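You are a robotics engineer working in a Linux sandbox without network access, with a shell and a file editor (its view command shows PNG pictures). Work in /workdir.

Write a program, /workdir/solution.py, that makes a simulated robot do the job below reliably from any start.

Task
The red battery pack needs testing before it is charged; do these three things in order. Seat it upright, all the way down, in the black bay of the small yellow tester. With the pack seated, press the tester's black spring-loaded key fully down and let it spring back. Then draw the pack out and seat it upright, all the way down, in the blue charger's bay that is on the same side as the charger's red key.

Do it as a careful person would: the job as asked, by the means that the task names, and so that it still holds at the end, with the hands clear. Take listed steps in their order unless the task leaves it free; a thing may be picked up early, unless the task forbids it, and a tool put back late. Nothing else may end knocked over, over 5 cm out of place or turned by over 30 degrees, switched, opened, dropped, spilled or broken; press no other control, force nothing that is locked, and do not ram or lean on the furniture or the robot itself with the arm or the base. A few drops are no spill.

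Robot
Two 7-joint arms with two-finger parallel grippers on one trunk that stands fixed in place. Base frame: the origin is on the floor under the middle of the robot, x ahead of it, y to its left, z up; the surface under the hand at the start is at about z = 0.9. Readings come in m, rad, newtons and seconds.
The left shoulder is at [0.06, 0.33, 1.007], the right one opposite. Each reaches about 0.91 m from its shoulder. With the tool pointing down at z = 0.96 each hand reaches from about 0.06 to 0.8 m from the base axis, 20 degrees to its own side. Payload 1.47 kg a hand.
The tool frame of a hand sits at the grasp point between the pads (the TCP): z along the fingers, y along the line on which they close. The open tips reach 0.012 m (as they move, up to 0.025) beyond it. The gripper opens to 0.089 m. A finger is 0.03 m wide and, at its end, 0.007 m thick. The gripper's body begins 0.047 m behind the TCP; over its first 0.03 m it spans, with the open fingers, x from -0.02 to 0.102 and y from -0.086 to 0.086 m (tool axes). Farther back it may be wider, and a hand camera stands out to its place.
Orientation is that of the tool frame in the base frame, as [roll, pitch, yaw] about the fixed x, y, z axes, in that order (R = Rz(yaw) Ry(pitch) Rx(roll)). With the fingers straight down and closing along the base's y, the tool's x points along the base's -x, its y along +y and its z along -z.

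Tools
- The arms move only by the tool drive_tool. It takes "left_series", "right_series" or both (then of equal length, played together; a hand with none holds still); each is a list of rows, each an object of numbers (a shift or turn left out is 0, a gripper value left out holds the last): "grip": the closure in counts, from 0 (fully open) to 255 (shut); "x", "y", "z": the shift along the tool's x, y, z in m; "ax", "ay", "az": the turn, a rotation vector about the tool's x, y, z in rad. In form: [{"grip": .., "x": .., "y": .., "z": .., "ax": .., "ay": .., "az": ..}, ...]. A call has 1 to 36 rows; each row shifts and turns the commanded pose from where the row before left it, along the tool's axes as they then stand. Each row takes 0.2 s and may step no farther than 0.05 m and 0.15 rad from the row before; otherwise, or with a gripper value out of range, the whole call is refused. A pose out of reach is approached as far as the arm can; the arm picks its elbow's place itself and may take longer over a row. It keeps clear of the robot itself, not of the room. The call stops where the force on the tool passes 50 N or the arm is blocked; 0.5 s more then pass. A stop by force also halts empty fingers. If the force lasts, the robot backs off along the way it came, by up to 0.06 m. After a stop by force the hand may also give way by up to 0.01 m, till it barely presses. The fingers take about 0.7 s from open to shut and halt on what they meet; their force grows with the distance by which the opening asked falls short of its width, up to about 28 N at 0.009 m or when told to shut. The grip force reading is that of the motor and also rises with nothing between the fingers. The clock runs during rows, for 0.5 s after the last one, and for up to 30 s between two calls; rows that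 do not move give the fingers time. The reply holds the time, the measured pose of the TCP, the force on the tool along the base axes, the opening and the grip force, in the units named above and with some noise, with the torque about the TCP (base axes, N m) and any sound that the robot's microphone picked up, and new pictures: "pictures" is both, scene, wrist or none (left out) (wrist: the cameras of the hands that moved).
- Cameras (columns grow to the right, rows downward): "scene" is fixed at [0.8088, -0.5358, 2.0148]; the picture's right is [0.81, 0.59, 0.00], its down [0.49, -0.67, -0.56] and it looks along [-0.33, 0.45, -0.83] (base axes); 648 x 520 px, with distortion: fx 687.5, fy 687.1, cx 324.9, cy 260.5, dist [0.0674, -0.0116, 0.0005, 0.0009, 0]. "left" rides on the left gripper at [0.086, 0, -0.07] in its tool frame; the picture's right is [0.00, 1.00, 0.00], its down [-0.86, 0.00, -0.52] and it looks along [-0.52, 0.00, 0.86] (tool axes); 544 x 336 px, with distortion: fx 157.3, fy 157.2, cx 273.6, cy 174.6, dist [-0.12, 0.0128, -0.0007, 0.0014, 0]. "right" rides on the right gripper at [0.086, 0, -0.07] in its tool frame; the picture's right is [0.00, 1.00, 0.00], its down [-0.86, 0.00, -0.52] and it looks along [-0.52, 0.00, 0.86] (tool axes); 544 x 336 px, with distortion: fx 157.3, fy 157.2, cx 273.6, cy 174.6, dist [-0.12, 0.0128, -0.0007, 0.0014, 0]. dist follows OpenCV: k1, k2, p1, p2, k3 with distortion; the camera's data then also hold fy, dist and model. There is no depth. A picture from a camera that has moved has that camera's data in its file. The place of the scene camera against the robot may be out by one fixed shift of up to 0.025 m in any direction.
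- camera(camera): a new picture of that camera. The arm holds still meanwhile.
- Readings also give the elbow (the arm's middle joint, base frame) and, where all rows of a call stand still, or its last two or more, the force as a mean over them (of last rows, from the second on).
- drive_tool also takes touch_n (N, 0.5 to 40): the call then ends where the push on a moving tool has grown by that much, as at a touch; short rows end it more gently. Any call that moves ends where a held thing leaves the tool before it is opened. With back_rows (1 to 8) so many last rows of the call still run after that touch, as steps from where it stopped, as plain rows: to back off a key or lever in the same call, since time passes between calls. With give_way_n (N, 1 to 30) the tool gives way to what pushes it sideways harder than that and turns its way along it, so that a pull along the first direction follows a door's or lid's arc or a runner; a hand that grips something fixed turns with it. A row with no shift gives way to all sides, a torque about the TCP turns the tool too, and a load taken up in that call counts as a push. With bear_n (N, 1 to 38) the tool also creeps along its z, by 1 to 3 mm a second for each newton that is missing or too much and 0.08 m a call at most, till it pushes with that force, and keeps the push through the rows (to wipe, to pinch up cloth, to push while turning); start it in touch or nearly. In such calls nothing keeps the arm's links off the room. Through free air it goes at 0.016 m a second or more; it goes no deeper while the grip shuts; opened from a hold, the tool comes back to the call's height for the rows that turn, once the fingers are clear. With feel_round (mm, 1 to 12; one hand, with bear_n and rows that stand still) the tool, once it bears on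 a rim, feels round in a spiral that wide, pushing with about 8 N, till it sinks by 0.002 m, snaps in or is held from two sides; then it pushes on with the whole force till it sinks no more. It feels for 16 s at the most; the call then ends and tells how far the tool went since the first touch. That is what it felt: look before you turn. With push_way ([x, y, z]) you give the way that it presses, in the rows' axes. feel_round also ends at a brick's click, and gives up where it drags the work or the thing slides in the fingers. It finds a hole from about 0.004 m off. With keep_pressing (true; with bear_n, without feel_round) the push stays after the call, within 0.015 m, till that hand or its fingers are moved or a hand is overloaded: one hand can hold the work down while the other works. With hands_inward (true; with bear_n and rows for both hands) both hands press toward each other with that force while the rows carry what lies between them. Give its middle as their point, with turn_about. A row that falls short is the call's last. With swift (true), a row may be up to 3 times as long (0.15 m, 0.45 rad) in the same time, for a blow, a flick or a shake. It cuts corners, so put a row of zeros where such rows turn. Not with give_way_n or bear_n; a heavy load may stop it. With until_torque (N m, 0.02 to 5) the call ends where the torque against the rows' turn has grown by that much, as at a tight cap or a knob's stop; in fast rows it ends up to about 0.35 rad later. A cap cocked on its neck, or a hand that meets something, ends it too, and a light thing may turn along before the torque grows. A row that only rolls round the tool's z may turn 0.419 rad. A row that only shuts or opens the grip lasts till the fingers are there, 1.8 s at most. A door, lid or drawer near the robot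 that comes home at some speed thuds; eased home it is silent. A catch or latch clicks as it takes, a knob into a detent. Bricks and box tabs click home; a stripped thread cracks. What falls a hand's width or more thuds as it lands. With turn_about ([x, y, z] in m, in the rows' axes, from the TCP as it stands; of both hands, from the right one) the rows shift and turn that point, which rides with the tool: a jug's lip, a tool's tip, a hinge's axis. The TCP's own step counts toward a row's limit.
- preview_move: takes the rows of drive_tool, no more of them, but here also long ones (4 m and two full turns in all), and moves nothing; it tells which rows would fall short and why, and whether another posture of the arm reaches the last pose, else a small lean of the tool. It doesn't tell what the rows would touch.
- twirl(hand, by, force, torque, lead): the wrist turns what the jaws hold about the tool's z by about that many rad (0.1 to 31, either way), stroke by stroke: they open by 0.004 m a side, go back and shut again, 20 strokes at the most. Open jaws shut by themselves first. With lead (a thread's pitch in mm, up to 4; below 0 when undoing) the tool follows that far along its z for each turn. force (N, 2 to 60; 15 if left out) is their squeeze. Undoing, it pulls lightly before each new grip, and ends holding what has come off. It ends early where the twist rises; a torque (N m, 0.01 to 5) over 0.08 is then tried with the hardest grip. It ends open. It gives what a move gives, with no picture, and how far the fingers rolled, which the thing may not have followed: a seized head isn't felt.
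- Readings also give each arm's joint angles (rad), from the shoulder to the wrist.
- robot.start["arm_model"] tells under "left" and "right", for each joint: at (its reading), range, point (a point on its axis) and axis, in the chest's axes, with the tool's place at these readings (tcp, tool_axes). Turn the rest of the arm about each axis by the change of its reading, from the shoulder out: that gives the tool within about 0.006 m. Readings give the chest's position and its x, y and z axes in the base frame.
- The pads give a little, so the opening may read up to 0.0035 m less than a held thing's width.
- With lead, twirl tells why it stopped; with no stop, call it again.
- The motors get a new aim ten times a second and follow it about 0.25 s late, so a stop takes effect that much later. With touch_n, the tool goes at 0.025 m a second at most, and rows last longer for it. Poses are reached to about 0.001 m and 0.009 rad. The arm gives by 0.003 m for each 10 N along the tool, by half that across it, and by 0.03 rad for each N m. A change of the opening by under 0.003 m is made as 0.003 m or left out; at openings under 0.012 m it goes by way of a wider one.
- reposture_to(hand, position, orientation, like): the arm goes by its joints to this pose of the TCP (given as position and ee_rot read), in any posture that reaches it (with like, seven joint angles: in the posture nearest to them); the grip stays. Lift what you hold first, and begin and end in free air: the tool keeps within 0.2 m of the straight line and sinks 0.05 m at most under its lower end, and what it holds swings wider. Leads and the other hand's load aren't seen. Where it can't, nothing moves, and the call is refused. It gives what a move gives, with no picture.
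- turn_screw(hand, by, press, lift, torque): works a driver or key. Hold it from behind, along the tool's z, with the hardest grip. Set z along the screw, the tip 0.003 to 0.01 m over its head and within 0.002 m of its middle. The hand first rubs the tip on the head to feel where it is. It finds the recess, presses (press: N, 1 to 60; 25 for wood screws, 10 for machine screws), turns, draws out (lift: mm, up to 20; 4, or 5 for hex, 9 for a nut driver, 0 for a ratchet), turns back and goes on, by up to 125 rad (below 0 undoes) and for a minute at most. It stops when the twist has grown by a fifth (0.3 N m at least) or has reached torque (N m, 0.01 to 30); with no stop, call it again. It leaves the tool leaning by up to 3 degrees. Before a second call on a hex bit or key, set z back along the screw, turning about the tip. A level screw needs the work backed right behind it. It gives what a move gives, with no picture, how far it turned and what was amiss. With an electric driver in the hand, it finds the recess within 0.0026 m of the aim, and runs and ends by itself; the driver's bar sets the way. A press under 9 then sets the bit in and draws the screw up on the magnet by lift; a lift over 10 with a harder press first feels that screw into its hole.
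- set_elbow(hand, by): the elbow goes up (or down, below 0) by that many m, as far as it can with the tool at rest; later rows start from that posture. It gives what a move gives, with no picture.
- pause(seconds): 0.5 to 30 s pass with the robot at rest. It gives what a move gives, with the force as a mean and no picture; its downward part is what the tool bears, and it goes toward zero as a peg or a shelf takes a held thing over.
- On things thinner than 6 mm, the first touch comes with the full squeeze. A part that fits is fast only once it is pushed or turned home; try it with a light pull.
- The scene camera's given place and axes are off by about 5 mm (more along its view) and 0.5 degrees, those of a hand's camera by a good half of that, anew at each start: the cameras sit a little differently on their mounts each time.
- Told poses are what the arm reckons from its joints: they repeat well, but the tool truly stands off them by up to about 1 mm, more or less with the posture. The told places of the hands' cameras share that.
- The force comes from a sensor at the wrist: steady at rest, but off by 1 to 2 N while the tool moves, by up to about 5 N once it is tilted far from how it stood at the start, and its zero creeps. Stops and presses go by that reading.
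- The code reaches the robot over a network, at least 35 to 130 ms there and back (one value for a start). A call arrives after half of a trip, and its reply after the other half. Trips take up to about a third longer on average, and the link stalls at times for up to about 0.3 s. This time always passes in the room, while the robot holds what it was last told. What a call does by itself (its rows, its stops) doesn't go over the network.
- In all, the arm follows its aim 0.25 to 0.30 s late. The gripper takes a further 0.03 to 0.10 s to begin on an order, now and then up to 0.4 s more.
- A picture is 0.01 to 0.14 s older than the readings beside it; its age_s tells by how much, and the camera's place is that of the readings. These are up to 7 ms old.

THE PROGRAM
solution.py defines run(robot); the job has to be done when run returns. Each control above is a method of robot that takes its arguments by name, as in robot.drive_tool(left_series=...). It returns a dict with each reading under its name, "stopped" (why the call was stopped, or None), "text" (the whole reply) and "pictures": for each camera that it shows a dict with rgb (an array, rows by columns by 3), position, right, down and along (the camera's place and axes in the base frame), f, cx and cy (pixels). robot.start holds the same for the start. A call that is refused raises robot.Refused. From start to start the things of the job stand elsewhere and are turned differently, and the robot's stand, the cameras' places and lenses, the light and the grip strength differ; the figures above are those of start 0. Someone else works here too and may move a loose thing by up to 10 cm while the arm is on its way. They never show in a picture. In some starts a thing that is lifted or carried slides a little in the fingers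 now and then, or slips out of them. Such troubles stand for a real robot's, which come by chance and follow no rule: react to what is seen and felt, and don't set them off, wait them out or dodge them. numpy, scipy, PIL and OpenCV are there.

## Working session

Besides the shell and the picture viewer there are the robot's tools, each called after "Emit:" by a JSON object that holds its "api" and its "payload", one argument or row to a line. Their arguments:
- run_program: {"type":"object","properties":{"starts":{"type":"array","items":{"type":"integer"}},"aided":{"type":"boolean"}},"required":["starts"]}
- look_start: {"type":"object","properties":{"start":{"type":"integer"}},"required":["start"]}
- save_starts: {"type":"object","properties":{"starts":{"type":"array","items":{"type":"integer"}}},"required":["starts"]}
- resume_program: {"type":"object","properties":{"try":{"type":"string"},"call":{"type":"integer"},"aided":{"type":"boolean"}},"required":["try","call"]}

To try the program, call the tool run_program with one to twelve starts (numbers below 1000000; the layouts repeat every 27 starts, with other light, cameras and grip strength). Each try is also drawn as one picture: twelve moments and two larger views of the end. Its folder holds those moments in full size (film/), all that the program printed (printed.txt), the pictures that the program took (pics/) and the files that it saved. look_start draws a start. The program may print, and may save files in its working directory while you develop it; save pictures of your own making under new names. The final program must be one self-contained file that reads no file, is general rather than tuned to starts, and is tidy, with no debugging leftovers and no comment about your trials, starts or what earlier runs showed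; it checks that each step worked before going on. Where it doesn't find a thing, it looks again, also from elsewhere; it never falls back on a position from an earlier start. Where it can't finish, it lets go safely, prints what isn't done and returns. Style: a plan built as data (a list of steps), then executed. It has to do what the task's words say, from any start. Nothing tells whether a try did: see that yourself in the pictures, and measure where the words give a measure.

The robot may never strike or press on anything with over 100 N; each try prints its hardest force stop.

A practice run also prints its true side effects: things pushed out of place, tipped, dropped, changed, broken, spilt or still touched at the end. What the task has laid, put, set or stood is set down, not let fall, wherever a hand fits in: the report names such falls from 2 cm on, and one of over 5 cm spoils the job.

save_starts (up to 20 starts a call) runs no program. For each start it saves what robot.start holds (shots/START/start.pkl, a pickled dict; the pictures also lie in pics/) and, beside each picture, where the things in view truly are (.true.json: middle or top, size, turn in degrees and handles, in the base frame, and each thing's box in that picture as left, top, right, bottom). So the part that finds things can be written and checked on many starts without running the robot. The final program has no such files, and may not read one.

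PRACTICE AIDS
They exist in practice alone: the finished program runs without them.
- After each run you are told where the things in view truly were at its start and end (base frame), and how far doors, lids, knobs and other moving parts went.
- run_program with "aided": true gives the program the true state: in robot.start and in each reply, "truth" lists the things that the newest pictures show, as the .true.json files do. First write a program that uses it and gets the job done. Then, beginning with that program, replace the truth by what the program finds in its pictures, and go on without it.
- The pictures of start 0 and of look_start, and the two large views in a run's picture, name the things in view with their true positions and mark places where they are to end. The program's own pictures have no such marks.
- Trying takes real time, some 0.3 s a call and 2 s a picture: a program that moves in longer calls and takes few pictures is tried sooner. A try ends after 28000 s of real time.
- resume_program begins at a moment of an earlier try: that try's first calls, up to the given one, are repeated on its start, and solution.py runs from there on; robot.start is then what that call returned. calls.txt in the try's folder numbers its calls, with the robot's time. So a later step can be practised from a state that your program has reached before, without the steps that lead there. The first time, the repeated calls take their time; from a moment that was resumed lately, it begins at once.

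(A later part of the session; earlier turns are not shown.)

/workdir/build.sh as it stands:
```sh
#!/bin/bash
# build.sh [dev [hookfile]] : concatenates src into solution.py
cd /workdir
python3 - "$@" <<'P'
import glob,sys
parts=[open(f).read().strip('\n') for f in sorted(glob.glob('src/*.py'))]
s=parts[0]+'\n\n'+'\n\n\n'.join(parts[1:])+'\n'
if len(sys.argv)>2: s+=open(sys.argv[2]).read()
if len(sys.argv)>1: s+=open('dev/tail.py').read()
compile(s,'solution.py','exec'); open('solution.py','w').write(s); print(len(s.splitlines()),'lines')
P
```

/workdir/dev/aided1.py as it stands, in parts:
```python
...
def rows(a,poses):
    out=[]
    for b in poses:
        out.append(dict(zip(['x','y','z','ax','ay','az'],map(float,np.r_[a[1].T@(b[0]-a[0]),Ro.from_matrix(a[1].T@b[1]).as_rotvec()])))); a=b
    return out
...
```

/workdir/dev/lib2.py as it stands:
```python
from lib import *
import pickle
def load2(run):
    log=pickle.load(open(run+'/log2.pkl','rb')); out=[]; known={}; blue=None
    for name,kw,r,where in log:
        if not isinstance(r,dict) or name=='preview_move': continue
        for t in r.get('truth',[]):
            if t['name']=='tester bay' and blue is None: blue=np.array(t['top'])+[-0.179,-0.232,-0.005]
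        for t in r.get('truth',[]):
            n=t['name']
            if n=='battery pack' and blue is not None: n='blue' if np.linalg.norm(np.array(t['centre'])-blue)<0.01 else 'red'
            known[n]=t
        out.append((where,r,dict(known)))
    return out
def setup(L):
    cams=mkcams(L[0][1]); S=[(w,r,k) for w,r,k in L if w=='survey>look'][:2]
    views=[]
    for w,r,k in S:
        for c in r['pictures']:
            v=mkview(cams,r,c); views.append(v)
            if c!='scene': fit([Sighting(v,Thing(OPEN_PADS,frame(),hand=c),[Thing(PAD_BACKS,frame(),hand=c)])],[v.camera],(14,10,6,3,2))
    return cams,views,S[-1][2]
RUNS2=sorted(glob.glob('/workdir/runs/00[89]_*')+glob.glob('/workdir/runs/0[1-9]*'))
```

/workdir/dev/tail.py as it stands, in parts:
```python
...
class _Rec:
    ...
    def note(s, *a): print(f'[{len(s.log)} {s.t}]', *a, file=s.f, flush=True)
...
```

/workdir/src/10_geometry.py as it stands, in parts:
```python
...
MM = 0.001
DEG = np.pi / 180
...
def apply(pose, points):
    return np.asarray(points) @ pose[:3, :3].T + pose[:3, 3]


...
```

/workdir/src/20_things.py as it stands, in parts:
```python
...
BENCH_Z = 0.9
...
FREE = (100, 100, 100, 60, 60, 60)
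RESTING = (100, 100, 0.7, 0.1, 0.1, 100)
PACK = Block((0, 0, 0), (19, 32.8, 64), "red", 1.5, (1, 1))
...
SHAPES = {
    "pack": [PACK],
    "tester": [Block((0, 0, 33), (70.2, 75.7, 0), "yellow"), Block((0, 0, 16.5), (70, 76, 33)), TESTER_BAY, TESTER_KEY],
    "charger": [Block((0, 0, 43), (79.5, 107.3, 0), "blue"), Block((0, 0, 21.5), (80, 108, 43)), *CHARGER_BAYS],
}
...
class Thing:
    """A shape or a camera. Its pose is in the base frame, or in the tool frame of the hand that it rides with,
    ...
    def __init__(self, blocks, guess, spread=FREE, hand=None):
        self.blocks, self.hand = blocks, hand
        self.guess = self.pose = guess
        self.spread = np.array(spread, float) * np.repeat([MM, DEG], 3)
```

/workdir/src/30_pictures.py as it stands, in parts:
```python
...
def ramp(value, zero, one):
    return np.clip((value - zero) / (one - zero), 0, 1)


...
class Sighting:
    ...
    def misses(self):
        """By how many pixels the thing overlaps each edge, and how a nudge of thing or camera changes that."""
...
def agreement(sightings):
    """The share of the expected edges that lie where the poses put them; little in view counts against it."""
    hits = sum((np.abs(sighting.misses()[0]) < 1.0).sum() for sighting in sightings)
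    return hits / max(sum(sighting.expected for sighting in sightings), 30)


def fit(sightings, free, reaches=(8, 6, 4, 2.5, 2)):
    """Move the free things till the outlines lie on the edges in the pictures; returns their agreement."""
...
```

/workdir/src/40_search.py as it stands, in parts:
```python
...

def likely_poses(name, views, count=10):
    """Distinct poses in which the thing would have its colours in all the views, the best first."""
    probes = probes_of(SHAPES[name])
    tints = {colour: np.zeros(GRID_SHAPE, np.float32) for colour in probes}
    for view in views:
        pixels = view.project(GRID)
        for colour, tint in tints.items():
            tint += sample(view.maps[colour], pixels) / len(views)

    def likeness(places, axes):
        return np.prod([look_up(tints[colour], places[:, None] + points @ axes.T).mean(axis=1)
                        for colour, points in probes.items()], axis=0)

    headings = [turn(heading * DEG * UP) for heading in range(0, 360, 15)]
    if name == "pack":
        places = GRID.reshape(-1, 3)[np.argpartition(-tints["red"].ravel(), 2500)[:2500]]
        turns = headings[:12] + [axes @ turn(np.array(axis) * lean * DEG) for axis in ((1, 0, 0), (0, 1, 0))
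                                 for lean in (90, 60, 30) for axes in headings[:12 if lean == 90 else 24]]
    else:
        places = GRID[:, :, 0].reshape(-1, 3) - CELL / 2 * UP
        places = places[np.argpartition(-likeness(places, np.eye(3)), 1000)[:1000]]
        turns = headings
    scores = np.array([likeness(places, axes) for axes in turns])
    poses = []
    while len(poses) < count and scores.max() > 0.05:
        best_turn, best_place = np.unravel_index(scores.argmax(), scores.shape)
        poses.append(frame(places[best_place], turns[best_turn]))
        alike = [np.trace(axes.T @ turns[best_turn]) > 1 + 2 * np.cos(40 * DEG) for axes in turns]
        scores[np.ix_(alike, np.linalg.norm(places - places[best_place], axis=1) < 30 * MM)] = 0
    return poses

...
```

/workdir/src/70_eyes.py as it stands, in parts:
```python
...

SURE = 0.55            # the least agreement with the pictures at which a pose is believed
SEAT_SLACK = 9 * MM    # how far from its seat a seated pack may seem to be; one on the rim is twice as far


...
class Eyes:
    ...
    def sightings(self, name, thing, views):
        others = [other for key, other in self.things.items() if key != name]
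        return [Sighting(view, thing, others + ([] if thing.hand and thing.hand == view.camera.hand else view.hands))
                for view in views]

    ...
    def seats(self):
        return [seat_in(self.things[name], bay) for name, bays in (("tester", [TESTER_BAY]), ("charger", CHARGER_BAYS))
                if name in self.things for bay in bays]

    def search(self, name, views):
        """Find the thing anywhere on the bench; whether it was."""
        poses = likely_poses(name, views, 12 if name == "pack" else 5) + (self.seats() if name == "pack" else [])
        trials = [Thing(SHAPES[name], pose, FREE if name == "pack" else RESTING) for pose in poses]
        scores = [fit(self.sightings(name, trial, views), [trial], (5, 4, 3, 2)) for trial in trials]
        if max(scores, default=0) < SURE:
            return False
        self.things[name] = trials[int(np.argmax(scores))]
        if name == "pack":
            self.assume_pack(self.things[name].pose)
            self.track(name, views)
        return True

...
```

View /workdir/dev/t.png

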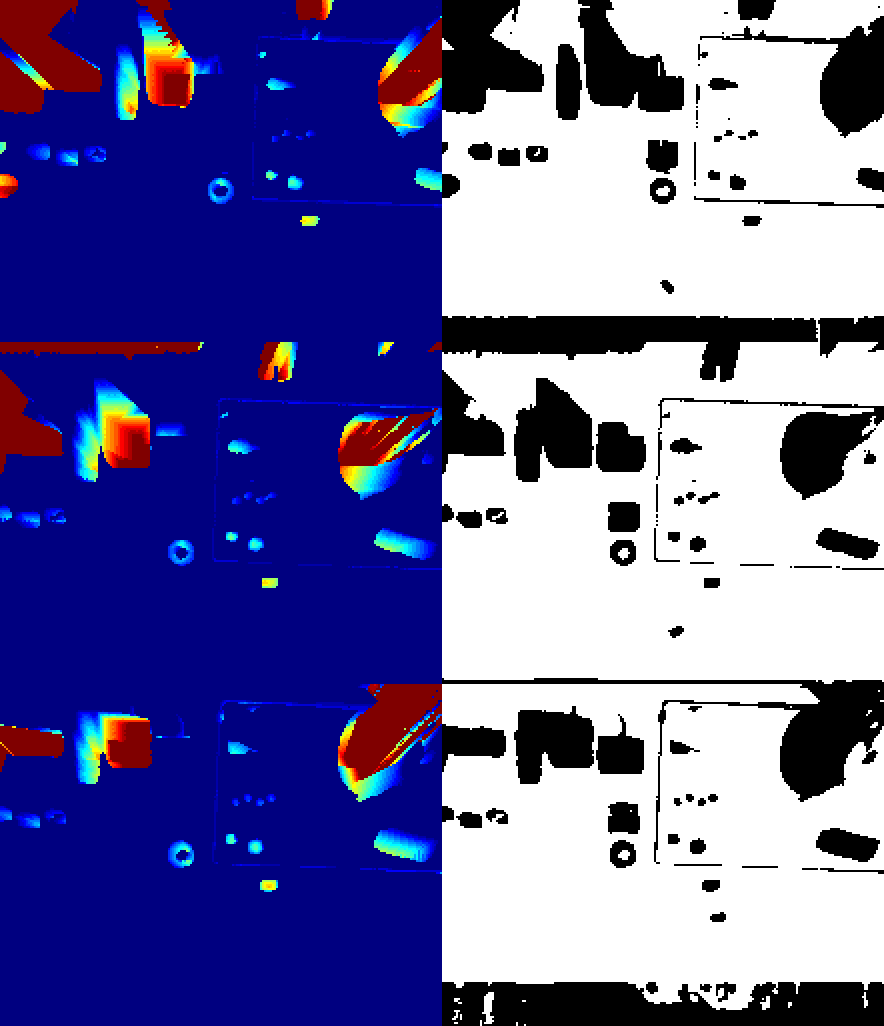

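```bash
cd /workdir && python3 - <<'E'
def sub(f,a,b):
    s=open(f).read(); assert s.count(a)==1,(f,a,s.count(a)); open(f,'w').write(s.replace(a,b))
sub('src/30_pictures.py','''    hits = sum((np.abs(sighting.misses()[0]) < 1.0).sum() for sighting in sightings)
''','''    hits = sum(ramp(np.abs(sighting.misses()[0]), 1.8, 0.7).sum() for sighting in sightings)
''')
sub('src/70_eyes.py','''SURE = 0.55            # the least agreement with the pictures at which a pose is believed
''','''SURE = 0.55            # the least agreement with the pictures at which a pose is believed
LIKELY = 0.35          # what will do for the first sight of a device, as nothing else has its colours
''')
sub('src/70_eyes.py','''        poses = likely_poses(name, views, 12 if name == "pack" else 5) + (self.seats() if name == "pack" else [])
        trials = [Thing(SHAPES[name], pose, FREE if name == "pack" else RESTING) for pose in poses]
        scores = [fit(self.sightings(name, trial, views), [trial], (5, 4, 3, 2)) for trial in trials]
        if max(scores, default=0) < SURE:
            return False
''','''        if name == "pack":
            trials = [Thing([PACK], pose) for pose in likely_poses(name, views, 12) + self.seats()]
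        else:
            trials = [Thing(SHAPES[name], pose, RESTING) for pose in likely_poses(name, views, 5)]
        scores = [fit(self.sightings(name, trial, views), [trial], (5, 4, 3, 2)) * (trial.lowest() > BENCH_Z - 8 * MM)
                  for trial in trials]
        if max(scores, default=0) < (SURE if name == "pack" else LIKELY):
            return False
''')
sub('src/20_things.py','''        self.spread = np.array(spread, float) * np.repeat([MM, DEG], 3)
''','''        self.spread = np.array(spread, float) * np.repeat([MM, DEG], 3)

    def lowest(self):
        return min(apply(self.pose, block.vertices)[:, 2].min() for block in self.blocks)
''')
sub('src/40_search.py','def likely_poses(name, views, count=10):','def likely_poses(name, views, count):')
E
grep -n "left the tool" runs/009_start4/notes.txt | cut -c1-50; sed -n '62,110p' runs/009_start4/notes.txt | cut -c1-210; echo; sed -n '14,60p' runs/009_start9/notes.txt | cut -c1-250 | grep -v "settle\|look r\|look l"
```

```text
85:[80 125.7] seat>fetch>take>rise>move l [ 624.8 
[58 99.8] press_key>feel>move l [596.4  27.3 971.3] F [0.4, 0.4, 0.0] w 0.0 q7 0.524  
[59 101.3] press_key>settle>feel>move l [595.4  27.2 971.3] F [0.4, 0.2, 0.0] w 0.0 q7 0.534  
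[60 102.1] press_key>settle>feel>move l [595.7  28.4 970.9] F [0.6, 0.3, -0.1] w 0.0 q7 0.522  
[61 104.2] press_key>move l [595.5  28.5 963.2] F [0.7, 0.1, 1.7] w 0.0 q7 0.543 click stopped in row 8 (left hand): the force on the tool changed by as much
[62 105.4] press_key>move l [595.5  28.5 962.7] F [-0.5, 1.0, 4.8] w 0.0 q7 0.545  
[63 106.6] press_key>move l [595.4  28.3 962.4] F [-2.3, 2.0, 8.3] w 0.0 q7 0.548  
[64 107.8] press_key>move l [595.4  28.3 962.3] F [-3.9, 3.1, 11.8] w 0.0 q7 0.55  
[65 109.5] press_key>move l [596.2  28.1 973.4] F [0.3, -0.2, -0.1] w 0.0 q7 0.527  
[66 111.1] press_key>rise>move l [ 596.    28.5 1065.7] F [0.4, 0.0, 0.0] w 0.0 q7 0.426  
[67 112.1] press_key>check_seated>look_at>look l [ 596.1   28.6 1065.2] F [0.4, 0.0, -0.1] w 0.0 q7 0.426  
[67 112.1]     track tester True [0.91] [614.5  49.5 899.9] -0.1 lean 0.0 
[67 112.1]     track pack True [1.] [628.7  62.1 966.9] -0.1 lean 0.0  ('TRUE', [0.629, 0.062, 0.969], -90.0, 0)
[68 112.1] seat>fetch>reaches>route left hand would fall short: row 3, 4, 5 (row 3: the arm is stretched; short by 0.029 m and 0.035 rad; another posture of the arm reaches the last pose)
[69 112.1] seat>fetch>reaches>route left hand would fall short: row 6, 7, 8, 9, 10, 11, 12, 13, 14, 15, 16, 17, 18, 19 (row 6: the arm is stretched; short by 0.007 m and 0.192 rad; another posture of the ar
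[73 115.1] seat>fetch>take>fly>fly l [ 626.    61.7 1065.5] F [0.4, 0.2, 0.1] w 0.0 q7 0.794  
[74 116.3] seat>fetch>take>grip l [ 626.1   61.9 1065.4] F [0.3, 0.0, -0.1] w 0.0487 q7 0.794  
[75 117.3] seat>fetch>take>look_at>look l [ 626.1   61.9 1065.4] F [0.3, 0.1, -0.1] w 0.0487 q7 0.794  
[75 117.3]     track pack True [0.94] [628.7  61.7 968.8] 2.9 lean 0.0  ('TRUE', [0.629, 0.062, 0.969], -90.0, 0)
[76 118.3] seat>fetch>take>move l [ 626.2   61.2 1065.2] F [0.3, 0.2, -0.2] w 0.0487 q7 0.871  
[77 121.9] seat>fetch>take>feel>move l [625.1  60.9 992.6] F [0.4, 0.2, 0.2] w 0.0487 q7 1.002  
[78 122.8] seat>fetch>take>look_at>look l [625.1  61.1 992.9] F [0.4, 0.2, 0.1] w 0.0487 q7 1.002  
[78 122.8]     track pack True [0.88] [628.1  61.4 969. ] -0.1 lean 0.0  ('TRUE', [0.629, 0.062, 0.969], -90.0, 0)
[79 124.4] seat>fetch>take>grip l [625.1  60.9 992.9] F [0.4, 0.3, 0.1] w 0.0344 q7 1.002  
[80 125.7] seat>fetch>take>rise>move l [ 624.8   61.6 1066. ] F [0.2, 0.4, 0.3] w 0.0 q7 0.86  stopped in row 4 (left hand): the held thing left the tool; the comman
[81 126.5] clear_hands l [ 624.8   61.6 1066. ] F [0.4, 0.2, 0.1] w 0.0 q7 0.862  
[82 127.2] clear_hands>rise>move l [ 624.8   61.6 1065.8] F [0.4, 0.2, 0.2] w 0.0 q7 0.862  
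[84 129.5] clear_hands>withdraw>fly l [ 479.9  150.7 1119.7] F [-0.2, -0.1, -0.1] w 0.0 q7 0.613  
[85 130.8] survey>grip l [ 480.6  150.6 1120. ] F [0.6, 0.0, 0.0] w 0.0887 q7 0.613  
[87 133.9] survey>withdraw>fly r [ 479.6 -148.9 1119.9] F [0.6, 0.1, 0.2] w 0.0499 q7 0.731  
[88 135.1] survey>grip r [ 479.5 -149.3 1119.9] F [0.7, 0.0, 0.3] w 0.0887 q7 0.73  
[89 136.0] survey>look l [ 480.6  150.4 1120. ] F [0.3, 0.0, -0.2] w 0.0887 q7 0.613  
[90 137.0] survey>look r [ 479.5 -149.3 1119.9] F [0.7, -0.1, 0.3] w 0.0887 q7 0.73  
[90 137.0]     search tester True [0.69 0.22 0.19] [615.2  49.8 900.4] -0.2 lean 0.0 
[90 137.0]     search charger True [0.75 0.47 0.33] [769.5  55.1 900. ] -0.1 lean 0.0 
[90 137.0]     track pack True [0.86] [629.1  62.3 969. ] 0.5 lean 0.0  ('TRUE', [0.629, 0.062, 0.969], -90.0, 0)
[90 137.0]     search pack True [0.86] [629.1  62.3 969. ] 0.5 lean 0.0  ('TRUE', [0.629, 0.062, 0.969], -90.0, 0)
[92 145.6] seat>fetch>use>withdraw>fly r [ 299.8 -421.  1180.1] F [0.0, 0.1, -0.2] w 0.0887 q7 0.175  
[93 145.6] seat>fetch>reaches>route left hand would fall short: row 4, 5, 6 (row 4: the arm is stretched; short by 0.031 m and 0.0 rad; another posture of the arm reaches the last pose)
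[94 145.6] seat>fetch>reaches>route left hand would fall short: row 8, 9, 10, 11, 12, 13, 14, 15, 16, 17, 18, 19 (row 8: the arm is stretched; short by 0.022 m and 0.401 rad; another posture of the arm reac
[98 147.9] seat>fetch>take>fly>fly l [ 626.9   61.6 1065.5] F [0.5, -0.1, -0.1] w 0.0887 q7 0.799  
[99 149.1] seat>fetch>take>grip l [ 626.2   61.6 1064.9] F [0.5, -0.1, -0.1] w 0.0487 q7 0.805  
[100 150.1] seat>fetch>take>look_at>look l [ 626.2   61.6 1064.8] F [0.4, -0.1, 0.0] w 0.0487 q7 0.805  
[100 150.1]     track pack True [0.97] [628.9  61.7 969.3] 1.8 lean 0.0  ('TRUE', [0.629, 0.062, 0.969], -90.0, 0)
[101 150.9] seat>fetch>take>move l [ 626.7   62.7 1066. ] F [0.4, -0.3, 0.0] w 0.0487 q7 0.838  
[102 154.5] seat>fetch>take>feel>move l [625.9  60.4 993.3] F [0.5, 0.0, 0.0] w 0.0487 q7 0.986  
[103 155.4] seat>fetch>take>look_at>look l [625.9  60.5 993.4] F [0.4, 0.1, 0.1] w 0.0487 q7 0.984  
[103 155.4]     track pack True [0.83] [628.5  61.6 969.6] 0.1 lean 0.0  ('TRUE', [0.629, 0.062, 0.969], -90.0, 0)
[104 156.3] seat>fetch>take>settle>feel>move l [626.   61.9 993.4] F [0.6, 0.4, -0.1] w 0.0487 q7 0.932  
[105 157.1] seat>fetch>take>settle>feel>move l [625.9  61.6 993.5] F [0.5, 0.1, -0.2] w 0.0487 q7 0.932  

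[16 32.0]     track pack True [0.99] [ 419.1 -138.2  932. ] -178.9 lean 0.0  ('TRUE', [0.419, -0.138, 0.932], -89.0, 0)
[17 32.0] seat>fetch>reaches>route right hand would fall short: row 4, 5 (row 4: the arm is stretched; short by 0.032 m and 0.035 rad; another posture of the arm reaches the last pose)
[18 32.0] seat>fetch>reaches>route right hand would fall short: row 10, 11, 12, 13, 14, 15, 16, 17, 18, 19, 20 (row 10: the arm is stretched; short by 0.008 m and 0.105 rad; another posture of the arm reac
[22 36.2] seat>fetch>take>fly>fly r [ 416.2 -138.1 1064.5] F [-0.1, 0.4, -0.4] w 0.0888 q7 0.482  
[23 37.4] seat>fetch>take>grip r [ 416.1 -138.1 1064.7] F [0.4, -0.2, 0.0] w 0.0488 q7 0.483  
[24 38.3]     track pack True [1.] [ 419.4 -138.   931.9] 1.3 lean 0.0  ('TRUE', [0.419, -0.138, 0.932], -89.0, 0)
[25 39.2] seat>fetch>take>move r [ 416.2 -138.1 1064.7] F [0.5, -0.2, 0.1] w 0.0488 q7 0.483  
[26 44.2] seat>fetch>take>feel>move r [ 417.3 -137.6  955.3] F [0.4, 0.1, -0.3] w 0.0488 q7 0.597  
[27 45.1]     track pack True [0.93] [ 418.8 -138.4  931.9] 2.2 lean 0.0  ('TRUE', [0.419, -0.138, 0.932], -89.0, 0)
[32 49.3] seat>fetch>take>grip r [ 415.5 -139.   955.9] F [0.2, 0.2, -0.2] w 0.0339 q7 0.571  
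[33 51.1] seat>fetch>take>rise>move r [ 415.8 -139.7 1065.2] F [0.4, 0.5, -0.5] w 0.0339 q7 0.461  
[34 52.1]     track_held pack True [0.84 0.84 0.84] [ 418.2 -139.4 1039.9] 2.2 lean 1.0 slid [-0.8 -0.7 -1. ] ('TRUE', [0.419, -0.139, 1.041], -88.0, 0)
[36 55.2] seat>insert>fly>fly r [ 617.2  111.8 1066.3] F [-0.1, -0.3, -0.7] w 0.0339 q7 1.171  
[37 56.2]     track_held pack True [0.66 0.66 0.66] [ 619.1  111.8 1041.3] 0.2 lean 1.0 slid [-0.6 -0.4  0.2] ('TRUE', [0.62, 0.112, 1.042], -90.0, 1)
[37 56.2]     track tester True [0.97] [664.6  99.5 899.5] 0.2 lean 0.0 
[39 57.9] seat>insert>fly>fly r [ 676.   111.3 1064.3] F [0.3, 0.2, -1.3] w 0.0339 q7 1.04  
[40 58.8]     track_held pack True [0.85 0.85 0.85] [ 678.6  111.5 1040.4] 0.2 lean 0.7 slid [-0.4 -0.4 -0.7] ('TRUE', [0.679, 0.111, 1.041], -90.0, 0)
[40 58.8]     track tester True [0.93] [665.2  99.6 900. ] -0.1 lean 0.0 
[41 61.2] seat>insert>feel>move r [ 677.1  111.3 1025.5] F [0.1, 0.6, -0.7] w 0.0339 q7 1.101  
[42 62.2]     track_held pack True [0.89 0.89 0.89] [ 679.7  111.5 1001.3] 0.1 lean 0.3 slid [-0.3 -0.5 -0.4] ('TRUE', [0.68, 0.111, 1.002], -90.0, 1)
[42 62.2]     track tester True [1.] [665.5  99.7 900. ] 0.4 lean 0.0 
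[43 63.8] seat>insert>feel>move r [ 676.3  111.2 1020. ] F [0.0, 0.0, -0.6] w 0.0339 q7 1.117  
[48 70.8] seat>insert>feel>move r [676.  111.9 993.3] F [0.2, 0.5, 0.0] w 0.0339 q7 1.152  stopped in row 17 (right hand): the force on the tool changed by as mu
[49 71.8] seat>release>grip r [675.9 111.9 993.2] F [0.4, 0.5, -0.2] w 0.0499 q7 1.152  
[50 73.2] seat>release>rise>move r [ 675.5  111.3 1064.2] F [0.5, 0.0, -0.7] w 0.0499 q7 1.025  
[51 74.2]     track tester True [0.99] [665.3  99.5 900.1] -0.1 lean 0.0 
[51 74.2]     track pack True [1.] [678.7 112.1 967.3] 2.6 lean 0.1  ('TRUE', [0.679, 0.112, 0.969], -90.0, 0)
[53 79.9] press_key>use>withdraw>fly r [ 301.3 -420.2 1179.2] F [0.6, 0.3, 0.2] w 0.0499 q7 -0.447  
[56 85.0] press_key>fly>fly l [ 645.7   78.7 1064.5] F [-0.3, -0.3, 0.7] w 0.0888 q7 0.237  
[57 87.2] press_key>grip l [ 645.8   77.9 1065.4] F [-0.1, -0.2, 0.5] w 0.0 q7 0.239  
```

```bash
cd /workdir && cat > dev/drop.py <<'E'

def _hook(rec, name, where, kw):
    st = _TEST.setdefault('st', {})
    if not st:
        rng = np.random.default_rng(int(abs(sum(rec.start['left_position']) + rec.start['right_position'][0]) * 1e5) + int(rec.start['pictures']['scene']['position'][0]*1e5))
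        st.update(n=int(rng.choice([1, 1, 2, 3, 3, 4])), u=rng.random(), seen=0)
    if name == 'drive_tool' and where.endswith('insert>fly>fly'):
        st['seen'] += 1
        if st['seen'] == st['n']:
            key = next(k for k in kw if k.endswith('series')); rows = [dict(r) for r in kw[key]]
            k = int(st['u'] * len(rows)); rows = (rows[:k + 2] + [{}, {}])[:k + 3] + [{} for _ in range(5)]
            rows[k]['grip'] = 110; rows[k + 3]['grip'] = 255
            rec.note('DROP', st, k); print('practice drop', st['n'], round(st['u'], 2))
            return {**kw, key: rows[:36]}
_TEST = {'hook': _hook}
E
./build.sh dev dev/drop.py
```

```text
1206 lines
```

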